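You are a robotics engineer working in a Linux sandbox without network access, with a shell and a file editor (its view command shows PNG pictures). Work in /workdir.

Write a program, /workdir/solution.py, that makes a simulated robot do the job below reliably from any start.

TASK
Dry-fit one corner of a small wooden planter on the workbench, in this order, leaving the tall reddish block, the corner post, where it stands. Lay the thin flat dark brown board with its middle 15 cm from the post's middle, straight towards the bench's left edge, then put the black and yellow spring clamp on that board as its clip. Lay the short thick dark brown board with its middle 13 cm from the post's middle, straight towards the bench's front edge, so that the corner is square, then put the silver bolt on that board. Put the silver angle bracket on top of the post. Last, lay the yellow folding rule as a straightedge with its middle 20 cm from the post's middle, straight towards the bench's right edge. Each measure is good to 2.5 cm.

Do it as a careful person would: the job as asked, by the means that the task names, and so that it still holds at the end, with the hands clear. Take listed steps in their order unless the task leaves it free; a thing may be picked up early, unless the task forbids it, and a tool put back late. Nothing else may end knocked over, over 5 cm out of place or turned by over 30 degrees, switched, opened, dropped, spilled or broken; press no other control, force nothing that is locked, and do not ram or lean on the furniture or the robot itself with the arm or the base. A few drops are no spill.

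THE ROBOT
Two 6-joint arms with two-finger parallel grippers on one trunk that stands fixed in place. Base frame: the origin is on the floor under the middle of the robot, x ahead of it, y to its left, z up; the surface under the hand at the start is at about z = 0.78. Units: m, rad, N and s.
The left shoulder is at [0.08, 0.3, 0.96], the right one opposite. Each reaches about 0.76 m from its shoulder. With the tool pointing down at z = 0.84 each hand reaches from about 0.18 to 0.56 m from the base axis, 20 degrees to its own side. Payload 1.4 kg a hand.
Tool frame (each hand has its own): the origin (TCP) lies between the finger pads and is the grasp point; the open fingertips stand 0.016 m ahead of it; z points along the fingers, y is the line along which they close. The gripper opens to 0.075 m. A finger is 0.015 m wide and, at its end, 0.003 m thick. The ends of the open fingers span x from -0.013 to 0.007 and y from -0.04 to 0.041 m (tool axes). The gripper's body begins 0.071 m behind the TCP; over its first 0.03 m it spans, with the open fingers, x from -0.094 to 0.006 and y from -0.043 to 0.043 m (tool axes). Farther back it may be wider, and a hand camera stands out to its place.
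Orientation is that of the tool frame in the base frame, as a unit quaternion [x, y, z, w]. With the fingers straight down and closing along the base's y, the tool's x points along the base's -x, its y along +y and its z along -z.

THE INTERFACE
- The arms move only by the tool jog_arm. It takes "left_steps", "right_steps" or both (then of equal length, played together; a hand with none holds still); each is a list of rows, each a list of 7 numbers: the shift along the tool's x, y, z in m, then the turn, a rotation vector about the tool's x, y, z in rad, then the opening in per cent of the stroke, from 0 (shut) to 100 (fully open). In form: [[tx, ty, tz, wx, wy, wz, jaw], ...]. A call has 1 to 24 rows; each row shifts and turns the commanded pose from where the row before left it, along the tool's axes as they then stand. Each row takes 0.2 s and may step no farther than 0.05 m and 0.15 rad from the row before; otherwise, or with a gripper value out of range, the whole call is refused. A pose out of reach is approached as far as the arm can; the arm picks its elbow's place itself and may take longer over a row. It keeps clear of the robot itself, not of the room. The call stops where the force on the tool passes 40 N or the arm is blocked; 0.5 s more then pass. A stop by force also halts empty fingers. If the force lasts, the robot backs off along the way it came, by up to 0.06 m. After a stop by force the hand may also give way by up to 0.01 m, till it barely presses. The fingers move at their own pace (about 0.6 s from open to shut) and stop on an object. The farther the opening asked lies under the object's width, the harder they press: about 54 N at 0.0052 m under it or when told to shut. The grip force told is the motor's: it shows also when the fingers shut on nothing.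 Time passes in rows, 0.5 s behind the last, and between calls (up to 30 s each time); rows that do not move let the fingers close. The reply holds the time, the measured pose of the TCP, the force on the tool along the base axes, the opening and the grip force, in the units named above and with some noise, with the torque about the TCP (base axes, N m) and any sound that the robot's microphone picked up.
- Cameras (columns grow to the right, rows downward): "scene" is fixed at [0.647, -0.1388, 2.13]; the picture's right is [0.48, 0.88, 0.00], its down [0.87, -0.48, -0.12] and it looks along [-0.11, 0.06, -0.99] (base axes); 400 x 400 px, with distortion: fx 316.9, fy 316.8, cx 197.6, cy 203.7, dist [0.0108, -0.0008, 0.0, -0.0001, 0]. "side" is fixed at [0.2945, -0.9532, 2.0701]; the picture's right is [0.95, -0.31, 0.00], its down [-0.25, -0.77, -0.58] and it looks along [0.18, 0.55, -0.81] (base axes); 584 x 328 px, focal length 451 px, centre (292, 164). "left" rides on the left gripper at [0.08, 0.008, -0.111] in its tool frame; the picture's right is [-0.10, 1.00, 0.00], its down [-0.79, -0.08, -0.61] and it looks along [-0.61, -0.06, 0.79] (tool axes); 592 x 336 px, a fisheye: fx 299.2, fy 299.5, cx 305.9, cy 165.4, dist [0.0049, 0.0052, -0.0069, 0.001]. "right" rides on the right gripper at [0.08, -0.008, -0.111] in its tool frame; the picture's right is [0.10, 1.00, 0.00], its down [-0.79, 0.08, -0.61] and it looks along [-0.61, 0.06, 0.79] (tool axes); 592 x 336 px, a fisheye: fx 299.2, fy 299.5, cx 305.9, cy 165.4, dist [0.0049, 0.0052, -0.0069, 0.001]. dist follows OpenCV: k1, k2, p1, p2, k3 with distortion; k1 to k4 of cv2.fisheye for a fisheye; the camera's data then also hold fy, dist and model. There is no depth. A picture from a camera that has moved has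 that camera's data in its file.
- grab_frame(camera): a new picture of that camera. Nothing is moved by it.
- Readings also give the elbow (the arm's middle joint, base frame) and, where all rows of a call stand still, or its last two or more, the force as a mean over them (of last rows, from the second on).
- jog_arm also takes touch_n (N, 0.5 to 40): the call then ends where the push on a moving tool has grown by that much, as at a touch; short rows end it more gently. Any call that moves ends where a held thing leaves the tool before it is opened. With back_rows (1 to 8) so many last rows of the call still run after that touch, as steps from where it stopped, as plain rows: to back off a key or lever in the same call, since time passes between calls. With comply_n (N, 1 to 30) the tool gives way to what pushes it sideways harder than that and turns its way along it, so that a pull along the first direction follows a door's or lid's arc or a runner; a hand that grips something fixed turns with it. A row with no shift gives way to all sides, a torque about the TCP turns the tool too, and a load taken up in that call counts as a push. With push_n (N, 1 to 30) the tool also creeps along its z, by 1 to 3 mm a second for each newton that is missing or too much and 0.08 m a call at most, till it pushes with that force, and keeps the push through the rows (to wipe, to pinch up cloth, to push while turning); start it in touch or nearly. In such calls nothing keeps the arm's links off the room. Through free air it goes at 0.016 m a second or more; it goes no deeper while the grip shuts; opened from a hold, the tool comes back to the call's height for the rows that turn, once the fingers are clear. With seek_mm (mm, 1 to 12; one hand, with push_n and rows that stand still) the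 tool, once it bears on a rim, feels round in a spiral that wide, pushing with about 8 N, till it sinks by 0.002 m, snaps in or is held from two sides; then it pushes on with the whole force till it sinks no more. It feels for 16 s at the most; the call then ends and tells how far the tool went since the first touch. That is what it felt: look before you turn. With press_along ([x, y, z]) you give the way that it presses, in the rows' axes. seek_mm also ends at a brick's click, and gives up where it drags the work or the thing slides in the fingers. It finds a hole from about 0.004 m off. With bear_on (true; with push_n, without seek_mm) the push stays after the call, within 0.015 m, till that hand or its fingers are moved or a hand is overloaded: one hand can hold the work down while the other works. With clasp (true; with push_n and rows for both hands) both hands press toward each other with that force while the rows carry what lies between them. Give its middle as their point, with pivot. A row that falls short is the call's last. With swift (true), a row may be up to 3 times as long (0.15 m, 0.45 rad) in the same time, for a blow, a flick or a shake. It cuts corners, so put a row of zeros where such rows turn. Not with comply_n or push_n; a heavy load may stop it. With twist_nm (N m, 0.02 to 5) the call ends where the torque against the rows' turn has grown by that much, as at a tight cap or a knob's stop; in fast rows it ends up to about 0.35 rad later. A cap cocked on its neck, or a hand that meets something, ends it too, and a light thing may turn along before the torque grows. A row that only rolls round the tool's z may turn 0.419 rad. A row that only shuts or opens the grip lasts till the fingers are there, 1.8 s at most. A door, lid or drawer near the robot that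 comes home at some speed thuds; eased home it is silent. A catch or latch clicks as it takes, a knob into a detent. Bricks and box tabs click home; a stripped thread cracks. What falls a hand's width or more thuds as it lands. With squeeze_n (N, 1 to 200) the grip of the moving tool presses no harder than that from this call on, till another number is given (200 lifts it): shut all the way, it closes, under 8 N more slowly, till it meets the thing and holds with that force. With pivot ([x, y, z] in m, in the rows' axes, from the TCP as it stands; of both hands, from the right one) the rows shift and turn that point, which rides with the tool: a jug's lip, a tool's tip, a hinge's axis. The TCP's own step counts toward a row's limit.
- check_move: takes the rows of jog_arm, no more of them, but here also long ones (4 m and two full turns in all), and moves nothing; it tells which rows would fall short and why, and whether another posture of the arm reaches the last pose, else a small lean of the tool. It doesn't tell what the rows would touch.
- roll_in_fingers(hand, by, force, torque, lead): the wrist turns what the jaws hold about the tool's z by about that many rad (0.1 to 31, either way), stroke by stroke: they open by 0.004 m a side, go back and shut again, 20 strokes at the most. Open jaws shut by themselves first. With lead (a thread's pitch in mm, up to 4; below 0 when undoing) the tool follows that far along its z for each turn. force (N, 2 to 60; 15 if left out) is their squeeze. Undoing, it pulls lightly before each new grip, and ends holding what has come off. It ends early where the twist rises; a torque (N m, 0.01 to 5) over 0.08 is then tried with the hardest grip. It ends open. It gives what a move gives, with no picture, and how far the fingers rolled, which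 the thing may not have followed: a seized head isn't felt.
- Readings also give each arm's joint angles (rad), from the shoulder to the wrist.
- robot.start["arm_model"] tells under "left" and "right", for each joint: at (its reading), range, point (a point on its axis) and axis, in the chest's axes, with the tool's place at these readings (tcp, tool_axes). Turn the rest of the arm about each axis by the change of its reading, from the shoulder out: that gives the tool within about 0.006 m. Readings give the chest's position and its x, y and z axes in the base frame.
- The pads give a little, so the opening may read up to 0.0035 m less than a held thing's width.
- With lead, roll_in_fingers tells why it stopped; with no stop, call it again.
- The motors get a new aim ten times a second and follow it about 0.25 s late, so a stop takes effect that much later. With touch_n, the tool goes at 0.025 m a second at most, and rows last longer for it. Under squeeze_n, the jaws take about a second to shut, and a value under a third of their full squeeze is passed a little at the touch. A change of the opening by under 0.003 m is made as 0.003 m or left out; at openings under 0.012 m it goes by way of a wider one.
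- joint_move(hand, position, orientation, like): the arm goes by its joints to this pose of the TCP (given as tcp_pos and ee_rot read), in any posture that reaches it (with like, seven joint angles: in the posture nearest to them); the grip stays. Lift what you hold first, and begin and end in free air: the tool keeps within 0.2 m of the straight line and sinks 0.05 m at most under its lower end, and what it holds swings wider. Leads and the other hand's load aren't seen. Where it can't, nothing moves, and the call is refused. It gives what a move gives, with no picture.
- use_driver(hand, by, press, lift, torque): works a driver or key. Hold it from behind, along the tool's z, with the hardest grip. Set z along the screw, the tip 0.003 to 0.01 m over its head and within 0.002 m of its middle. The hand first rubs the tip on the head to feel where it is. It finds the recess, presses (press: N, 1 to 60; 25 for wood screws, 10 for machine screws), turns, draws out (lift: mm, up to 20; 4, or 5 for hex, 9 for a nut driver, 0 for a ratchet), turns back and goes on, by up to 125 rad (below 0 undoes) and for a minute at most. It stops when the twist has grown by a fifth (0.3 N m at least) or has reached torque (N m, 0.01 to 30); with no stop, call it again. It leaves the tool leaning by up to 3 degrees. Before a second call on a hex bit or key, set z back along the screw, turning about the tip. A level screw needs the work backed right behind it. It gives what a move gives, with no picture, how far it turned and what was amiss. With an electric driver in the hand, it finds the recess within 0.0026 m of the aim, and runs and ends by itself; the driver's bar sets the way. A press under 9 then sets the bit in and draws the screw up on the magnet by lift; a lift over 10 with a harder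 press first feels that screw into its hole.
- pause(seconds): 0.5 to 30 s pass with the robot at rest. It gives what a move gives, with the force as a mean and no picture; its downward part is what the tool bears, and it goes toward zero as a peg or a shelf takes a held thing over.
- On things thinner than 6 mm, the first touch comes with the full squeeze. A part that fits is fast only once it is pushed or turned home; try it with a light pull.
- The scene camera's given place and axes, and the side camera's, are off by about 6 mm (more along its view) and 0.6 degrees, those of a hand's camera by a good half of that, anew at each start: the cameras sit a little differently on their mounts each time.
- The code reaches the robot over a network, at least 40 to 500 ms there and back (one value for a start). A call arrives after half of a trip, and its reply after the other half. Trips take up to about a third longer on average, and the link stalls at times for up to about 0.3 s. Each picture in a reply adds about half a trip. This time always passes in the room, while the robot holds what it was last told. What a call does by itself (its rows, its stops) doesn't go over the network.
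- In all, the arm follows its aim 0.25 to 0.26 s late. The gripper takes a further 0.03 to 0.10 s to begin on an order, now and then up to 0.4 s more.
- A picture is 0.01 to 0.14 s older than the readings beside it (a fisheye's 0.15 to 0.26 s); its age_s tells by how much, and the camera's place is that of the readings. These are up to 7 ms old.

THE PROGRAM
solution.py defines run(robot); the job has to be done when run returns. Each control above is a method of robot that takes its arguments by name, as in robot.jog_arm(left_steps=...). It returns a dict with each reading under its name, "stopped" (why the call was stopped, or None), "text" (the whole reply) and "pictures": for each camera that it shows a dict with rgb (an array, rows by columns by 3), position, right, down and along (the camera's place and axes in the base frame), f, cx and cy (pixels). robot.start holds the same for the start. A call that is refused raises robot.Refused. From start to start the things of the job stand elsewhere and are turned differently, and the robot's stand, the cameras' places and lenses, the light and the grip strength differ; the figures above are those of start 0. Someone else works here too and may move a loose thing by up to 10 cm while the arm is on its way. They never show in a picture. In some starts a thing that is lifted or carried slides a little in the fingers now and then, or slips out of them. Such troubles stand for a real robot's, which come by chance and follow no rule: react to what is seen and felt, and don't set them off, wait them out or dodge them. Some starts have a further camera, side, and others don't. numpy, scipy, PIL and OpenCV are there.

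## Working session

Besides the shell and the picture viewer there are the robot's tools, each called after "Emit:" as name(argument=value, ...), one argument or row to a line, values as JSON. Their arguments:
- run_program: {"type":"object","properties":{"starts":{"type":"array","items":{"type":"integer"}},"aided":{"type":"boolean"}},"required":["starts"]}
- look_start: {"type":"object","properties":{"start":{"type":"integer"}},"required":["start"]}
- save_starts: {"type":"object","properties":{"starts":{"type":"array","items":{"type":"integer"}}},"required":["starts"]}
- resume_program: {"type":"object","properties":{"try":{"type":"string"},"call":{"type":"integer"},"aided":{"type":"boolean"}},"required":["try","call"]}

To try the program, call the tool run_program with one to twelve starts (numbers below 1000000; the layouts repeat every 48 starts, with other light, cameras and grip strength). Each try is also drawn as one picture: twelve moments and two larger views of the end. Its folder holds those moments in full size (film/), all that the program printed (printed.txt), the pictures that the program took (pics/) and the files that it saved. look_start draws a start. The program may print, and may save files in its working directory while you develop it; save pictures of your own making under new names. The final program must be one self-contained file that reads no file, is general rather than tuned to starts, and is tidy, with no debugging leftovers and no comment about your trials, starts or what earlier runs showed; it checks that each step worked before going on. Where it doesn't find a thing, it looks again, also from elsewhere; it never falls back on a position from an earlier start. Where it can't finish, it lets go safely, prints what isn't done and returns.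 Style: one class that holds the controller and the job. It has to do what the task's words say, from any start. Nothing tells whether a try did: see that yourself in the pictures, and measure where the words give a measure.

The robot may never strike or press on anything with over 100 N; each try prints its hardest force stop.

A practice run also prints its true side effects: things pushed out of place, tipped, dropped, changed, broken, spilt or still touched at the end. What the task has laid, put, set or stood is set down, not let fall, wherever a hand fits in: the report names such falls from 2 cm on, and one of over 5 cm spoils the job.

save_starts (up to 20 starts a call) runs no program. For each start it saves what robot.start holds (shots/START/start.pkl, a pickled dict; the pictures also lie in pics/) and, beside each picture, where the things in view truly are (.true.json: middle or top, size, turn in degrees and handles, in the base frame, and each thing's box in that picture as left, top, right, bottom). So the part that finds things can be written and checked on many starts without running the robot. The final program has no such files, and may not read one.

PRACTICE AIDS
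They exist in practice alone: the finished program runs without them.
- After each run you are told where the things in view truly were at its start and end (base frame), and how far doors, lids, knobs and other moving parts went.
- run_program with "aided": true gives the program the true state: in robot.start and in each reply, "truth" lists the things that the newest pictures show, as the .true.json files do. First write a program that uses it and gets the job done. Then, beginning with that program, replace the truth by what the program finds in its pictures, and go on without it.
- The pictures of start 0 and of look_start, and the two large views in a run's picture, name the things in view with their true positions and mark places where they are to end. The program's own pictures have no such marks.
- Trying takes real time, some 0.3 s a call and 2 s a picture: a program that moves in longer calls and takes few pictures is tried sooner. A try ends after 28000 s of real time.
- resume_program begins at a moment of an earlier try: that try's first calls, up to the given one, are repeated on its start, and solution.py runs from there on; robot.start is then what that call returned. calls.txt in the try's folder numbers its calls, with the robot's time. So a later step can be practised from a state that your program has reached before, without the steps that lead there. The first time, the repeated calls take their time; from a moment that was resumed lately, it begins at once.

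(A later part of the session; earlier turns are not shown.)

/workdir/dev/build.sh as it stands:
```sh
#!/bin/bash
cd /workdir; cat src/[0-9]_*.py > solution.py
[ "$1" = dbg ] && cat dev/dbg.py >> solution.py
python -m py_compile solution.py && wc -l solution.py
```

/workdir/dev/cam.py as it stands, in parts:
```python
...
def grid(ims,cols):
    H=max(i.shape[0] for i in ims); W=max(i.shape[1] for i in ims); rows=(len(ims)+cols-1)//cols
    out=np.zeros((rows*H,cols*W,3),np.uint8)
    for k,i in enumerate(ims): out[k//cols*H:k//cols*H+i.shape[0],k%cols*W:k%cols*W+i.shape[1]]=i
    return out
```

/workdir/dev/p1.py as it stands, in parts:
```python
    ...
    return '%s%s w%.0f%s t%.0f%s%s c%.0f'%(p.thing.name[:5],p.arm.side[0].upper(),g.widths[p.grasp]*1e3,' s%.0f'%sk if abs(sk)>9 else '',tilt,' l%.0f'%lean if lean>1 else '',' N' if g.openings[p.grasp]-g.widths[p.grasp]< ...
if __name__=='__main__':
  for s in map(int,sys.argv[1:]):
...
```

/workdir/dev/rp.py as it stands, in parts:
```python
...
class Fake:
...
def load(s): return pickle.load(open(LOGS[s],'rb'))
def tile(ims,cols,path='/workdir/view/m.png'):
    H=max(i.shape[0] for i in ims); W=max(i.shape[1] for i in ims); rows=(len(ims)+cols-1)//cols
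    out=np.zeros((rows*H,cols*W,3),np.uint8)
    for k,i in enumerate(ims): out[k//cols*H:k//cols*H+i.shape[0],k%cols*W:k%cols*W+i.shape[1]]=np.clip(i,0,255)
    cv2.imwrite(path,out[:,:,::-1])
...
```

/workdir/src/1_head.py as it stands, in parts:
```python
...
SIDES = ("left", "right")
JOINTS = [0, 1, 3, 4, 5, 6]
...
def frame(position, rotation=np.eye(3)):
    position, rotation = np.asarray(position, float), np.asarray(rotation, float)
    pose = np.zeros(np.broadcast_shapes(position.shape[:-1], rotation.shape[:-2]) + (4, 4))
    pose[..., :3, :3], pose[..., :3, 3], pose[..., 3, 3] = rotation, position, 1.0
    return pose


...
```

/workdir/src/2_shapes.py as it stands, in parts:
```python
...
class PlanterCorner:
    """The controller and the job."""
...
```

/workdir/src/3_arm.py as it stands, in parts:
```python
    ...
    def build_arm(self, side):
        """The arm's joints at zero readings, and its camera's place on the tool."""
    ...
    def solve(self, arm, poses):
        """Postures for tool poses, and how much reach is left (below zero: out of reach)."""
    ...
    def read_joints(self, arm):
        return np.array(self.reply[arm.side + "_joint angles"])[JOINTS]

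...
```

View /workdir/runs/008_start13/film.png

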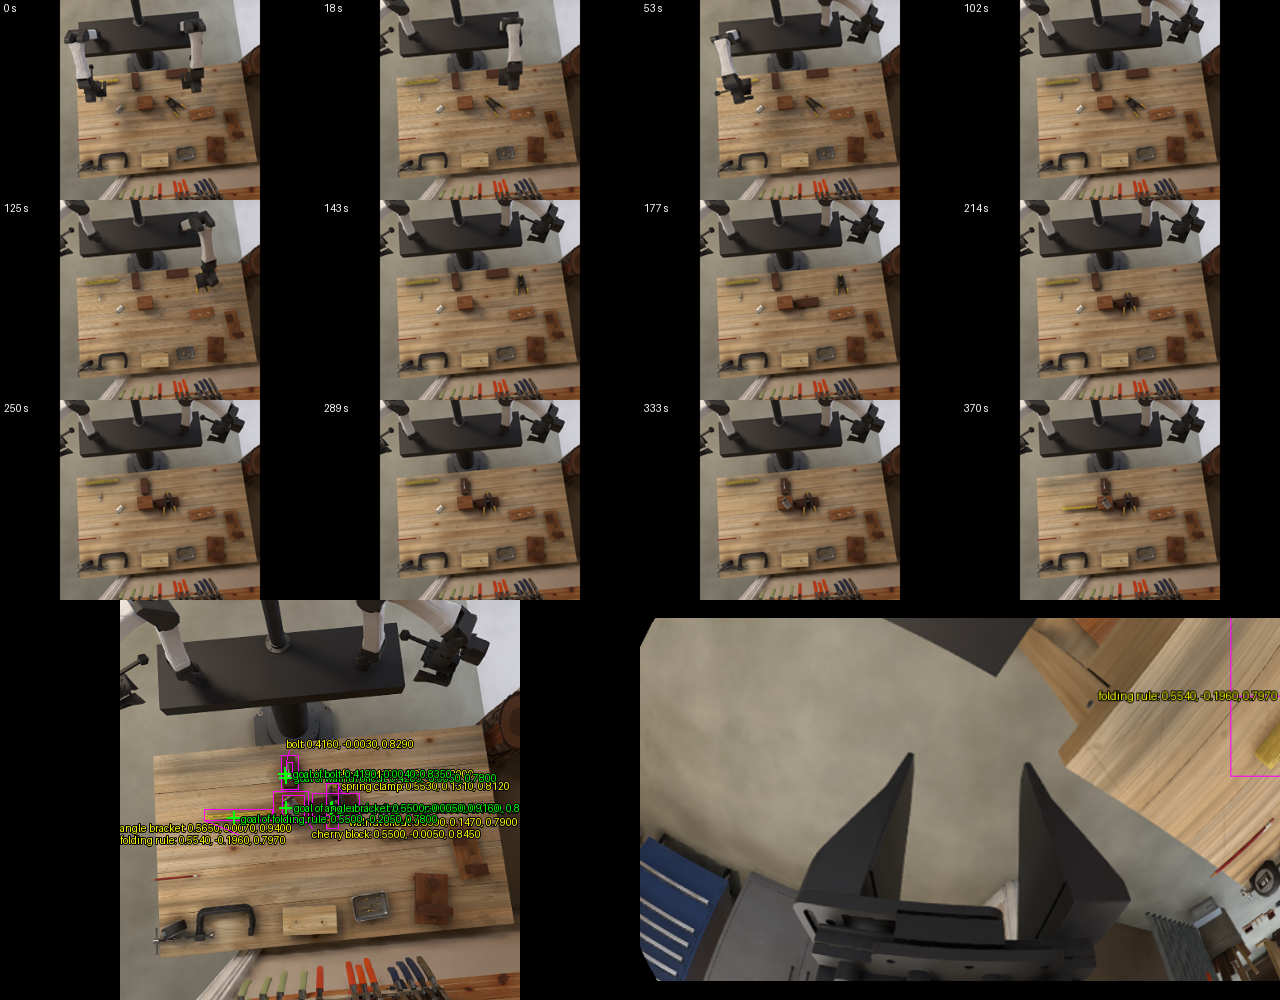

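```bash
cd /workdir; head -150 runs/008_start13/printed.txt | cut -c1-170; ls -la runs/008_start13
```

```text
[3 5s] survey post(-9 12 -0d) thin (-1 2 0d) thick(-2 1 1d) rule(-2 -1 -0d) clamp(-2 1 -1d) brack(-3 -3 -178d) bolt(-3 -2 1d)
[6 19s]    look left reg [-9.2  4.5  1.6] h311
[9 25s]    look left reg [-2.   2.4 -0.4] h307
[12 32s]    look left reg [-2.8  0.5 -0. ] h308
[15 37s]    look left reg [-3.2 -4.1  0.9] h280
[19 48s]    look right reg [-8.9  3.8  0.2] h309
[22 54s]    look right reg [-1.  -3.8  1.1] h307
[25 61s]    look right reg [-0.2  1.8 -2.8] h304
[28 67s]    look right reg [-2.3 -1.5  1. ] h279
[28 67s]    adopt post 0.63/1.00 (-9 13 0d)
[28 67s]    adopt clamp 0.42/1.00 (-2 -1 0d)
[28 67s]    adopt bracket 0.36/1.00 (-1 -3 2d)
[28 67s]    adopt bolt 0.43/1.00 (-2 -3 -0d)
[28 67s] sweep  post*(-9 13 0d) thin (-1 0 0d) thick(-2 -0 1d) rule(-2 -2 -0d) clamp*(-2 -1 0d) brack*(-1 -3 2d) bolt*(-2 -3 -0d) S [ 2. 12. -1. 10.]
[31 102s] survey post*(-11 1 0d) thin (0 -2 0d) thick(-0 0 1d) rule(-0 1 -0d) clamp*(-2 -3 0d) brack*(-1 -1 2d) bolt*(-1 0 -0d)
[31 102s] PICK clamp left w53 open75 tilt18 slant0 cost3.3 at [0.548 0.177 0.799] entry [0.    0.    0.043]
[34 112s]    look left reg [-0.1 -1.9 -0.4] h153
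[34 112s]    fit clamp 0.58/0.93 was (-2 -3 0d) now (0 -2 0d)
[35 113s]       glide [-0.3 -0.9 -0.9] F [-6.  3. -1.] w75.0
[36 116s]       feel [ 3.9 -1.   5.1] F [-0. -1.  2.] w75.0
[37 117s]       feel [-1.2 -0.7 -2.3] F [ 1. -0.  1.] w75.0
[38 117s]       feel [ 0.4  0.4 -2.9] F [ 4. -2.  2.] w74.9
[39 119s]       fingers 0 -> 57.5 N 49.7 F [ 1. -0.  2.]
[40 120s]       glide [ -7.3   2.5 -19. ] F [ 0. -0. -3.] w57.5
[40 120s] PUT clamp [0.43 0.4  0.78] yaw180 exit [0.    0.    0.043]
[43 126s]    look left reg [-1.5 -2.5 -1.7] h141
[44 127s]       glide [-2.5 -0.9 -1.5] F [ 1.  0. -3.] w57.5
[45 128s]       glide [-1.8 -0.  -1.2] F [-4. -2. -2.] w57.5
[46 129s]       glide [2.1 1.1 1.9] F [-1. -1. -2.] w57.5
[47 131s]       feel [4.5 1.5 9.4] F [ 1. -0.  1.] w57.5
[48 133s]       feel [1.1 0.8 1.3] F [-2. -0.  2.] w57.5
[49 134s]       fingers 75 -> 74.4 N 0.1 F [-5. -1.  2.]
[50 135s]       glide [ -3.1  -1.8 -10.6] F [ 1.  0. -4.] w74.5
[53 138s]    look left reg [ 1.2 -0.7  0.4] h201
[53 138s]    adopt clamp 0.60/0.92 (-1 -3 -1d)
[56 142s] survey post*(-11 1 0d) thin (0 -2 0d) thick(-0 0 1d) rule(-0 1 0d) clamp*(-1 -3 -1d) brack*(-1 -1 2d) bolt*(-1 0 -0d)
[56 142s] PICK thin board left w60 open75 tilt12 slant0 cost2.3 at [0.336 0.259 0.799] entry [0.    0.    0.035]
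[59 152s]    look left reg [0.8 1.6 0.1] h158
[59 152s]    fit thin board 0.50/0.79 was (0 -2 0d) now (-1 -1 0d)
[60 153s]       glide [-0.4  0.1 -1.5] F [-5.  1.  0.] w74.5
[61 155s]       feel [ 4.3 -0.7  0.4] F [2. 0. 1.] w74.5
[62 156s]       feel [ 2.6 -0.5 -1.8] F [ 2. -1.  2.] w74.4
[63 158s]       fingers 0 -> 59.5 N 50.1 F [ 2. -0.  2.]
[64 159s]       glide [-7.   1.7 -7.6] F [-3.  0. -3.] w59.5
[64 159s] PUT thin board [0.539 0.146 0.78 ] yaw90 exit [0.    0.    0.035]
[67 163s]    look left reg [0.6 1.3 0. ] h150
[68 164s]       glide [0.2 0.7 0.5] F [-13.   4.  -2.] w59.5
[69 167s]       feel [ 2.  -1.1  9.8] F [4. 0. 4.] w59.5
[70 168s]       feel [ 1.9 -0.6  3.8] F [4. 0. 6.] w59.5
[71 169s]       feel [ 1.9 -0.2  4. ] F [-1.  2.  5.] w59.5
[72 170s]       fingers 75 -> 75.0 N 0.1 F [1. 1. 5.]
[73 171s]       glide [ -6.    1.9 -20.3] F [-4.  0. -2.] w75.0
[76 176s] survey post*(-11 1 0d) thin (2 -3 1d) thick(0 0 1d) rule(-0 2 -0d) clamp*(-1 -3 -1d) brack*(-1 -1 2d) bolt*(-1 0 -0d)
[76 176s] PICK clamp left w53 open75 tilt18 slant0 cost1.8 at [0.412 0.401 0.799] entry [0.    0.    0.043]
[79 183s]    look left reg [ 0.5 -0.4 -0.5] h151
[79 183s]    fit clamp 0.55/0.88 was (-1 -3 -1d) now (-0 -3 -0d)
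[80 185s]       glide [-0.4  0.6 -1.1] F [-5. -1.  2.] w75.0
[81 187s]       feel [5.5 0.1 3. ] F [0. 1. 3.] w75.0
[82 188s]       feel [ 0.7  0.1 -0.4] F [-1. -0.  2.] w75.0
[83 190s]       fingers 0 -> 57.6 N 50.3 F [-0. -1.  2.]
[84 191s]       glide [ -9.   -3.3 -12.6] F [-4. -1. -2.] w57.6
[84 191s] PUT clamp [0.541 0.155 0.8  ] yaw-178 exit [0.    0.    0.043]
[87 196s]    look left reg [-0.6  1.6 -0.6] h169
[88 198s]       glide [-0.4  1.2 -0.9] F [-6.  3. -1.] w57.6
[89 200s]       feel [ 3.2 -2.2  4.7] F [1. 1. 2.] w57.6
[90 201s]       feel [ 3.5 -0.8  1.6] F [ 6. -2.  4.] w57.6
[91 202s]       feel [ 3.3 -0.9  1.4] F [ 6. -2.  3.] w57.6
[92 203s]       fingers 75 -> 74.6 N 0.1 F [ 4. -1.  2.]
[93 205s]       glide [ -6.7   2.4 -11.6] F [ 6. -1. -2.] w74.6
[96 207s]    look left reg [-1.2  0.4 -0.3] h203
[96 207s]    adopt clamp 0.47/0.86 (0 -2 1d)
[99 214s] survey post*(-11 1 0d) thin (-1 -2 0d) thick(0 0 1d) rule(-0 1 -0d) clamp*(0 -2 1d) brack*(-1 -1 2d) bolt*(-1 0 -0d)
[99 214s] PICK thick board right w50 open75 tilt18 slant0 cost1.2 at [ 0.353 -0.064  0.801] entry [0.    0.    0.051]
[102 223s]    look right reg [-1.7 -2.5 -1.4] h157
[102 223s]    fit thick board 0.80/0.95 was (0 0 1d) now (1 1 0d)
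[103 225s]       glide [ 0.7  0.6 -1. ] F [-5. -6.  0.] w75.0
[104 228s]       feel [3.4 1.9 3.7] F [-0. -0.  2.] w75.0
[105 229s]       feel [ 0.1  0.1 -0.7] F [2. 2. 1.] w75.0
[106 231s]       fingers 0 -> 49.6 N 50.3 F [0. 1. 2.]
[107 232s]       glide [ -5.   -5.6 -13. ] F [ 1.  1. -4.] w49.6
[107 232s] PUT thick board [ 0.409 -0.004  0.78 ] yaw180 exit [0.    0.    0.051]
[110 235s]    look right reg [-0.  -2.6 -2.4] h153
[111 237s]       glide [-1.7 -1.  -1.9] F [-5. -6. -2.] w49.6
[112 238s]       glide [0.7 1.3 0.4] F [-3. -4. -1.] w49.6
[113 241s]       feel [1.2 2.5 4.3] F [4. 3. 0.] w49.6
[114 242s]       feel [1.5 0.5 1.4] F [1. 1. 0.] w49.6
[115 242s]       feel [ 0.8 -0.6 -0.2] F [1. 1. 1.] w49.6
[116 244s]       fingers 75 -> 74.6 N 0.2 F [-4. -3. -0.]
[117 245s]       glide [ -0.3  -2.4 -10.5] F [-1. -0. -4.] w74.6
[120 250s] survey post*(-11 1 0d) thin (-1 -2 -0d) thick(-0 -1 0d) rule(-0 1 -0d) clamp*(0 -2 1d) brack*(-1 -1 2d) bolt*(-1 0 -0d)
[120 250s] PICK bolt right w10 open44 tilt12 slant0 cost1.8 at [ 0.449 -0.323  0.798] entry [0.    0.    0.035]
[123 258s]    look right reg [1.2 0.9 0.4] h150
[123 258s]    fit bolt 0.51/1.00 was (-1 0 -0d) now (2 0 1d)
[124 260s]       glide [ 0.3 -0.8 -0.5] F [-8.  2. -1.] w43.6
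[125 262s]       feel [2.9 0.9 2.6] F [ 1. -1.  1.] w43.6
[126 263s]       feel [ 0.4  0.1 -0.8] F [-6. -0.  1.] w43.6
[127 264s]       fingers 0 -> 8.3 N 50.0 F [0. 0. 0.]
[128 265s]       glide [ -5.6   0.7 -12.2] F [ 3. -0. -3.] w8.3
[128 265s] PUT bolt [ 0.405 -0.004  0.82 ] yaw-180 exit [0.    0.    0.035]
[131 270s]    look right reg [-0.6 -1.4 -2. ] h187
[132 273s]       glide [1.5 0.8 0.2] F [-6. -5. -1.] w8.3
[133 275s]       feel [2.  2.5 4.1] F [-0. -0.  1.] w8.3
[134 276s]       feel [1.6 2.1 1.4] F [2. 2. 3.] w8.4
[135 277s]       feel [1.2 1.8 1.9] F [ 0. -0.  2.] w8.4
[136 278s]       fingers 44 -> 44.4 N 0.1 F [-0. -2.  1.]
[137 279s]       glide [ -6.4  -6.9 -18.7] F [ 0. -0. -3.] w44.4
[140 283s]    look right reg [ 0.4 -1.6 -0.8] h209
[140 283s]    adopt bolt 0.68/0.87 (0 -0 1d)
[143 289s] survey post*(-11 1 0d) thin (-1 -2 -0d) thick(-0 -1 0d) rule(-0 1 0d) clamp*(0 -2 1d) brack*(-1 -1 2d) bolt*(0 -0 1d)
[143 289s] PICK bracket right w40 open74 tilt36 slant0 cost2.5 at [ 0.535 -0.17   0.815] entry [0.    0.    0.035]
[146 298s]    look right reg [0.2 0.4 1. ] h121
[146 298s]    fit bracket 0.42/1.00 was (-1 -1 2d) now (-2 2 -1d)
[147 300s]       glide [ 0.8 -0.1 -1.7] F [-6. -4. -1.] w74.4
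[148 302s]       feel [2.2 1.6 2.4] F [-7. -5.  1.] w74.4
[149 302s]       feel [0.6 0.5 0.8] F [-6. -3.  2.] w74.4
[150 304s]       fingers 0 -> 39.0 N 50.1 F [-2. -1.  1.]
[151 305s]       glide [ -7.3  -2.6 -18. ] F [-1.  0. -3.] w39.0
[151 305s] PUT bracket [ 0.544 -0.001  0.91 ] yaw30 exit [0.    0.    0.035]
[154 310s]    look right reg [-0.1 -4.2  0. ] h246
[155 313s]       glide [0.1 0.2 1.8] F [4. 2. 2.] w39.0
[156 315s]       feel [7.9 5.4 4.7] F [6. 4. 3.] w39.0
   [157] STOP stopped in row 3 (right hand): the force on the tool changed by as much as was asked; the commanded pose now lies on the row's line, as far along as the too
[157 317s]       feel [8.3 5.3 4.3] F [-1. -1. -1.] w39.0
[158 318s]       fingers 74 -> 74.0 N 0.0 F [-0. -0.  0.]
[159 319s]       glide [-0.  -0.8  1.2] F [-8. -6. -4.] w74.0
[162 322s]    look right reg [-1.5 -1.9 -0.8] h284
[165 326s]    look right reg [-1.8 -0.4 -0.7] h312
[165 326s]    adopt bracket 0.36/1.00 (-4 -1 4d)
[168 332s] survey post*(-11 1 0d) thin (-1 -2 -0d) thick(-0 -1 1d) rule(-0 1 0d) clamp*(0 -2 1d) brack*(-4 -1 4d) bolt*(0 -0 1d)
[168 332s] PICK rule right w17 open51 tilt-6 slant0 cost1.6 at [ 0.347 -0.303  0.801] entry [0.    0.    0.035]
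[171 342s]    look right reg [1.4 0.7 1.9] h182
[171 342s]    fit rule 0.81/0.67 was (-0 1 0d) now (-1 6 0d)
[172 344s]       glide [0.7 0.5 0.6] F [ 2. -0.  0.] w51.0
[173 346s]       feel [-0.9  0.2 -0.5] F [ 0. -1.  1.] w51.0
[174 347s]       fingers 0 -> 16.5 N 50.0 F [-3. -2.  1.]
[175 348s]       glide [-5.3 -0.3 -7.8] F [-0.  0. -4.] w16.5
[175 348s] PUT rule [ 0.539 -0.204  0.78 ] yaw-90 exit [0.    0.    0.035]
[179 356s]    look right reg [1.2 0.9 0.2] h176
[180 358s]       glide [-0.9  0.6  0.8] F [-13.  -0.  -2.] w16.5
[181 360s]       feel [3.8 3.  9.4] F [-0.  0.  2.] w16.5
[182 362s]       feel [2.9 4.3 6.2] F [-3.  0.  3.] w16.5
[183 363s]       feel [3.6 4.1 4.9] F [4. 0. 5.] w16.5
[184 364s]       fingers 51 -> 51.5 N 0.1 F [ 1. -0.  2.]
[185 365s]       glide [ -9.6  -5.  -20.2] F [ 4. -0. -2.] w51.5
[188 369s] survey post*(-11 1 0d) thin (-1 -2 -0d) thick(0 -1 0d) rule(-1 0 -0d) clamp*(0 -2 1d) brack*(-4 -1 4d) bolt*(0 -0 1d)
All steps are done and measured.
total 28204
drwxr-xr-x  4 agent agent     4096 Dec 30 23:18 .
drwxr-xr-x 23 agent agent     4096 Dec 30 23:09 ..
-rw-r--r--  1 agent agent     3702 Jan  1  1970 calls.txt
drwxr-xr-x  2 agent agent     4096 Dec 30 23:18 film
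-rw-r--r--  1 agent agent  1067809 Jan  1  1970 film.png
-rw-r--r--  1 agent agent 27685975 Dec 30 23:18 log.pkl
drwxr-xr-x  2 agent agent     4096 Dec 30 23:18 pics
-rw-r--r--  1 agent agent     9592 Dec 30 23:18 printed.txt
-rw-r--r--  1 agent agent    86325 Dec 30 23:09 solution.py
```

```bash
cd /workdir/dev; cat > h1.py <<'E'
from rp import *
import matplotlib; matplotlib.use('Agg'); import matplotlib.pyplot as plt
def data(path):
    st,calls=pickle.load(open(path,'rb')); job=PlanterCorner.__new__(PlanterCorner); job.robot=Fake(st); job.reply=st; job.calibration=np.zeros(40)
    arms={s:job.build_arm(s) for s in SIDES}; out={s:[] for s in SIDES}; dead=set()
    for i,(n,k,r) in enumerate(calls):
        if n!='jog_arm': continue
        for s,arm in arms.items():
            if s+'_steps' not in k or s in dead: continue
            qs=[job.solve(arm,arm.aim)[0]]
            for row in k[s+'_steps']:
                arm.aim=arm.aim@frame(row[:3],Rotation.from_rotvec(row[3:6]).as_matrix()); qs.append(job.solve(arm,arm.aim)[0])
            if r['stopped']: dead.add(s); continue
            q=np.array(r[s+'_joint angles'])[JOINTS]
            out[s].append((i+1,qs[-1],q,'touch_n' in k,len(qs)-1,np.array(qs)))
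    return out
if __name__=='__main__':
    out=data(sys.argv[1]); fig,ax=plt.subplots(2,6,figsize=(18,8))
    for a,s in zip(ax,SIDES):
        A=np.array([o[1] for o in out[s]]); Q=np.array([o[2] for o in out[s]]); E=(Q-A)[1:]; D=np.diff(Q,axis=0); tt=np.array([o[3] for o in out[s]])[1:]
        for j in range(6):
            a[j].scatter(np.arcsinh(D[:,j]/.01),E[:,j]*1e3,c=np.where(tt,'r','b'),s=12); a[j].grid(); a[j].set_title(s+' J%d'%j)
    plt.tight_layout(); plt.savefig('/workdir/view/m.png',dpi=80)
E
python h1.py ../runs/008_start13/log.pkl
```

```text
Traceback (most recent call last):
  File "/workdir/dev/h1.py", line 2, in <module>
    import matplotlib; matplotlib.use('Agg'); import matplotlib.pyplot as plt
    ^^^^^^^^^^^^^^^^^
ModuleNotFoundError: No module named 'matplotlib'
```

View /workdir/view/m.png

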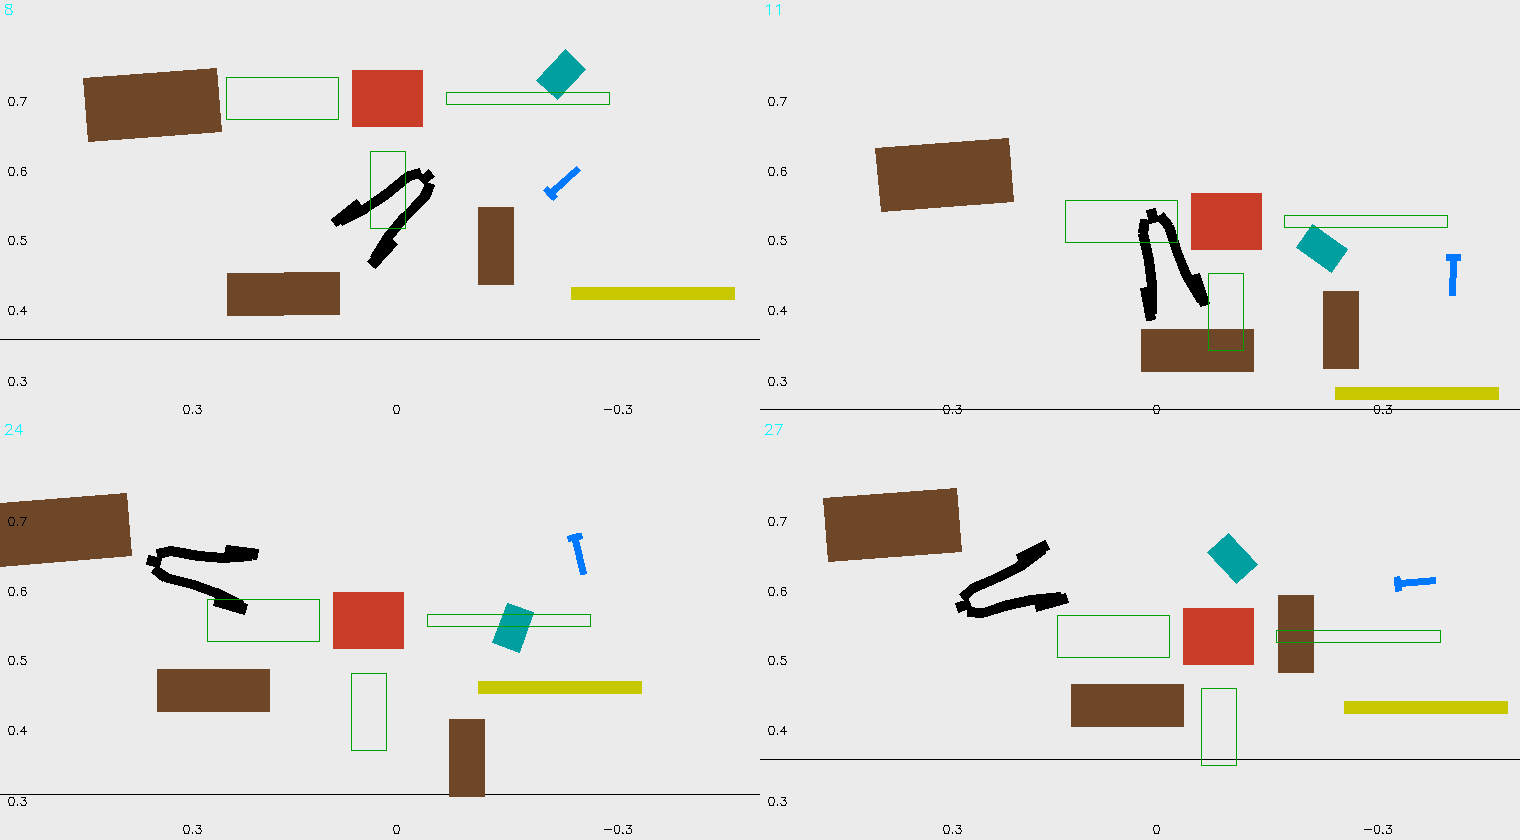

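```bash
cd /workdir/dev; sed -i '/matplotlib/d' h1.py; python - <<'E'
s=open('h1.py').read()
s=s[:s.index("if __name__")]+'''if __name__=='__main__':
    out=data(sys.argv[1])
    for s in sys.argv[2:]:
        prev=None
        for i,a,q,t,n,qs in out[s]:
            if prev is not None: print('%3d %s%2d'%(i,'T' if t else ' ',n),'dq',' '.join('%5.0f'%v for v in (q-prev)*1e3),' | e',' '.join('%4.0f'%v for v in (q-a)*1e3),'| q %.2f %.2f'%tuple(q[1:3]))
            prev=q
'''
open('h1.py','w').write(s)
E
python h1.py ../runs/008_start13/log.pkl left
```

```text
  4  13 dq  1159   615  -700   110    -4   -94  | e   -5  -12   13  -11   -4   -0 | q 0.43 1.34
  7  14 dq   116   132  -238    63   -78 -1411  | e   -2  -14   12   -4    0    3 | q 0.56 1.10
 10  22 dq   282    -7    11    -6   174  2892  | e   -4   11   -3    2   -2   -8 | q 0.55 1.11
 13  13 dq  -190    28   -49  -404  -120 -1488  | e    3  -17   11   -1    5    2 | q 0.58 1.06
 16  19 dq -1367  -768   977   225    26   101  | e    7   13  -10   -7   -2   -5 | q -0.19 2.04
 32  20 dq  1357  1109 -1049  -253   264   940  | e   -7  -22   20   -6   -8   -7 | q 0.92 0.99
 35   1 dq     3    29   -33     7    10     0  | e   -3  -21   20   -9   -7   -5 | q 0.95 0.96
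 36 T 9 dq    -2    46    63  -116     0     0  | e   -3  -17   -7    7   -5   -3 | q 1.00 1.02
 37 T 2 dq     2     3    23   -10     0     0  | e   -0   -9  -13   14   -3   -1 | q 1.00 1.04
 38 T 1 dq    -3     0     3    -9     0     0  | e   -1   -1  -17   13   -1    1 | q 1.00 1.05
 39   1 dq     1    -7    12    -3     0     0  | e    0   -8   -5   10   -1    1 | q 0.99 1.06
 40   4 dq    -1   -14   -83   134     0     0  | e   -0   22   13    4    1    3 | q 0.98 0.98
 41  14 dq  -538  -602   982  -525  -346 -1237  | e    4   16   -4    9    5    4 | q 0.38 1.96
 44   1 dq    -7   -14     0     0     0    -3  | e    3   14    3   11    3    9 | q 0.36 1.96
 45   1 dq     0     0    -1    -2     2    -7  | e    2   14    9   10    3    6 | q 0.36 1.96
 46   1 dq     0     0   -13     3     0     0  | e    1   13    2   12    2    4 | q 0.36 1.94
 47 T10 dq     0    72    75  -169    -2    -2  | e   -0  -12   -1   12   -1   -1 | q 0.43 2.02
 48 T 3 dq     0    24    -1     0     2     2  | e   -1  -15   -2   11   -1   -3 | q 0.46 2.02
 49   1 dq     0     0    -4     5    -5     1  | e   -1  -15   -6   16   -6   -2 | q 0.46 2.01
 50   3 dq     2   -73   -49   144     2     0  | e   -0   10    4   -1  -10   -4 | q 0.39 1.97
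 51   6 dq    38   282  -570   600    84   308  | e   -4  -13    2    3    1   -3 | q 0.67 1.40
 54  12 dq  -859  -860   638   206    -6    -4  | e    0    8  -17    5    3   -7 | q -0.19 2.03
 57  23 dq  1282   349   175  -585  -193 -1408  | e   -3  -24    0   13    5    3 | q 0.16 2.21
 60   1 dq     5    25     9   -14    -7    -9  | e   -3  -20    4    8    6    2 | q 0.18 2.22
 61 T 7 dq     0   102    34  -134     0    -4  | e   -3   -7  -15   18    7   -4 | q 0.28 2.25
 62 T 1 dq    -2    -6    20   -23    -4     0  | e   -4    2  -17    7    3  -10 | q 0.28 2.27
 63   1 dq     3    -6     8     2     0     6  | e   -1   -4   -9    9    3   -4 | q 0.27 2.28
 64   3 dq    -5   -80   -45   150     0    -2  | e   -5   11   10   -1    0   -6 | q 0.19 2.23
 65  12 dq   110   812 -1347   483     5   108  | e   -6  -13   20   -7   -6   -6 | q 1.00 0.89
 68   1 dq     7    15   -25    11     7    12  | e   -5  -10   11   -1   -2   -5 | q 1.02 0.86
 69 T 8 dq     0    26    61   -93    -7     2  | e   -5  -13  -22   31   -4   -2 | q 1.04 0.92
 70 T 3 dq    -2    -1    26   -29    -3     0  | e   -7  -19  -27   34   -9    1 | q 1.04 0.95
 71 T 1 dq     0    -6    11    -9     2     0  | e   -9  -30  -22   28  -13    4 | q 1.04 0.96
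 72   1 dq     2     0    10   -14     5     0  | e   -7  -30  -12   14   -8    4 | q 1.04 0.97
 73   3 dq     2     0   -61   108     5    -4  | e   -5    1   11   -8   -1    3 | q 1.04 0.91
 74  23 dq -1393 -1221  1130   140   183  1304  | e    9   17  -11   -2   -4   -2 | q -0.18 2.04
 77  12 dq   813   539  -105  -756   -75  -312  | e   -1  -11   -4   11    1    2 | q 0.36 1.93
 80   1 dq     0    18    -5    -3     0     0  | e   -6   -6   -6   14   -7    1 | q 0.37 1.93
 81 T 9 dq    11    85    59  -164    11    -2  | e   -1   -9  -15   11   -4   -1 | q 0.46 1.99
 82 T 2 dq    -5     2    12    -2    -2     4  | e    0   -8  -15    7   -3    0 | q 0.46 2.00
 83   1 dq    -2     0     0     0     2    -2  | e   -2   -8  -15    7   -1   -2 | q 0.46 2.00
 84   3 dq     5   -70   -47   159     1     2  | e    2   17    3    3    3   -1 | q 0.39 1.95
 85  14 dq   587   372  -738   331   178   598  | e   -4  -12   13    0   -4   -9 | q 0.76 1.22
 88   1 dq     3    14   -16     2     0     9  | e   -6  -10   14    2   -5   -8 | q 0.78 1.20
 89 T 9 dq     4    54    66  -127     0     3  | e   -4   -4  -16   23   -5   -4 | q 0.83 1.26
 90 T 2 dq    -2    -5    23   -27     2    -1  | e   -4   -4  -23   17   -3   -1 | q 0.83 1.29
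 91 T 1 dq     0    -2     5    -5    -2    -6  | e   -4   -5  -24    6   -4   -4 | q 0.82 1.29
 92   1 dq     0     0     9    -7     0     0  | e   -4   -5  -15   -1   -4   -4 | q 0.82 1.30
 93   4 dq     0   -35   -84   164     0     0  | e   -5   12   -2    1   -4   -7 | q 0.79 1.22
 94   5 dq    -4   174  -443   362   -90  -289  | e   -1  -18    8   -6    6    5 | q 0.96 0.78
 97  20 dq -1415 -1143  1250    82   -19    -9  | e    4   20  -25    7    2   -7 | q -0.18 2.02
```

```bash
cd /workdir/dev; cat > h2.py <<'E'
from h1 import *
for p in sorted(glob.glob('/workdir/runs/00[678]_start*/log.pkl')):
    out=data(p); line=p.split('/')[3][4:].ljust(8)
    for s in SIDES:
        L=[];S=[]
        for i,a,q,t,n,qs in out[s]:
            if n>=5 and not t: L.append(a-q); d=qs[-1]-qs[-3]; S.append(np.sign(d)*(np.abs(d)>.004))
        L,S=np.array(L),np.array(S); r=[]
        for j in range(6):
            k=S[:,j]!=0; c,*_=np.linalg.lstsq(np.c_[S[k,j],np.ones(k.sum())],L[k,j],rcond=None); r.append('%2.0f%+3.0f'%(c[0]*1e3,c[1]*1e3))
        line+=' | '+'  '.join(r)
    print(line)
E
python h2.py
```

```text
start0   |  5 -1  11 +0   7 +1   6 -3   5 +3   5 +3 |  3 -1  11 -1   4 -0   1 +1   6 -1   6 +2
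start7   |  1 -0   8 -1   4 -2  -2 +5   6 +1   6 +2 |  4 +0   9 -1   3 +4  -2 -1   4 +1   6 +1
start8   |  3 -0   8 +1   3 +3   1 -1   7 +1   6 +1 |  5 +1   7 +4  -0 -6  10 -0   7 +1   6 +2
start10  |  5 -2   6 +1   5 +1   1 -2   5 +1   6 -0 |  5 +0  14 +3  13 -5   4 +0   5 -1   6 -1
start16  |  3 -0   9 +1   6 -1   5 +0   5 -1   7 +1 |  3 +1   9 +3   9 -4   2 +3   5 +3   5 +0
start17  |  6 -2   9 +2   7 -2   5 -1   7 -0   8 +4 |  4 +1   9 -0   4 -1   6 -2   5 -0   7 +2
start22  |  3 +0  10 +1   9 -1   6 -1   3 +1   6 +2 |  3 -1  12 +1   6 -6   4 +4   6 +1   4 +3
start25  |  5 +1   7 +2   6 +1   3 -0   5 -1   3 +1 |  5 -0   9 +0   9 +1   2 -1   6 +2   5 +2
start3   |  4 -1  10 +1   8 +3   7 -6   6 +2   7 +2 |  2 -1  10 +5   8-10   3 +7   7 +2   7 +1
start30  |  1 +0   8 +4   6 -4   3 +2   8 -0   7 +1 |  6 -1  11 -1   7 -1   5 -3   5 +0   3 -1
start31  |  5 -0  12 +4  12 -2   5 +0   3 +2   5 +2 |  4 -1   8 +4   6 -3   5 +1   6 +0   6 +1
start33  |  3 +1  12 +3  10 -4   8 +1   5 +1   9 +3 |  4 +1   9 -0   4 +1   3 -0   5 +4   4 +2
start35  |  5 +1   8 -0   5 +4   0 -1   5 -0   6 +3 |  4 +0  11 -0   7 -2   6 -1   3 +1   4 +3
start4   |  4 -1  11 -0   6 +1   5 -2   7 +0   6 +0 |  3 +2  12 -2   8 +3   4 -0   7 +2   5 +2
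start9   |  2 -2  12 -2   8 +1   9 -3   5 +1   4 +1 |  5 -2  12 +0   5 -0   6 -1   6 +1   6 -0
start13  |  4 -1  15 +1  11 +0   4 -2   4 -0   4 +1 |  5 -1  11 +0   7 -0   5 -1   6 +3   5 -0
```

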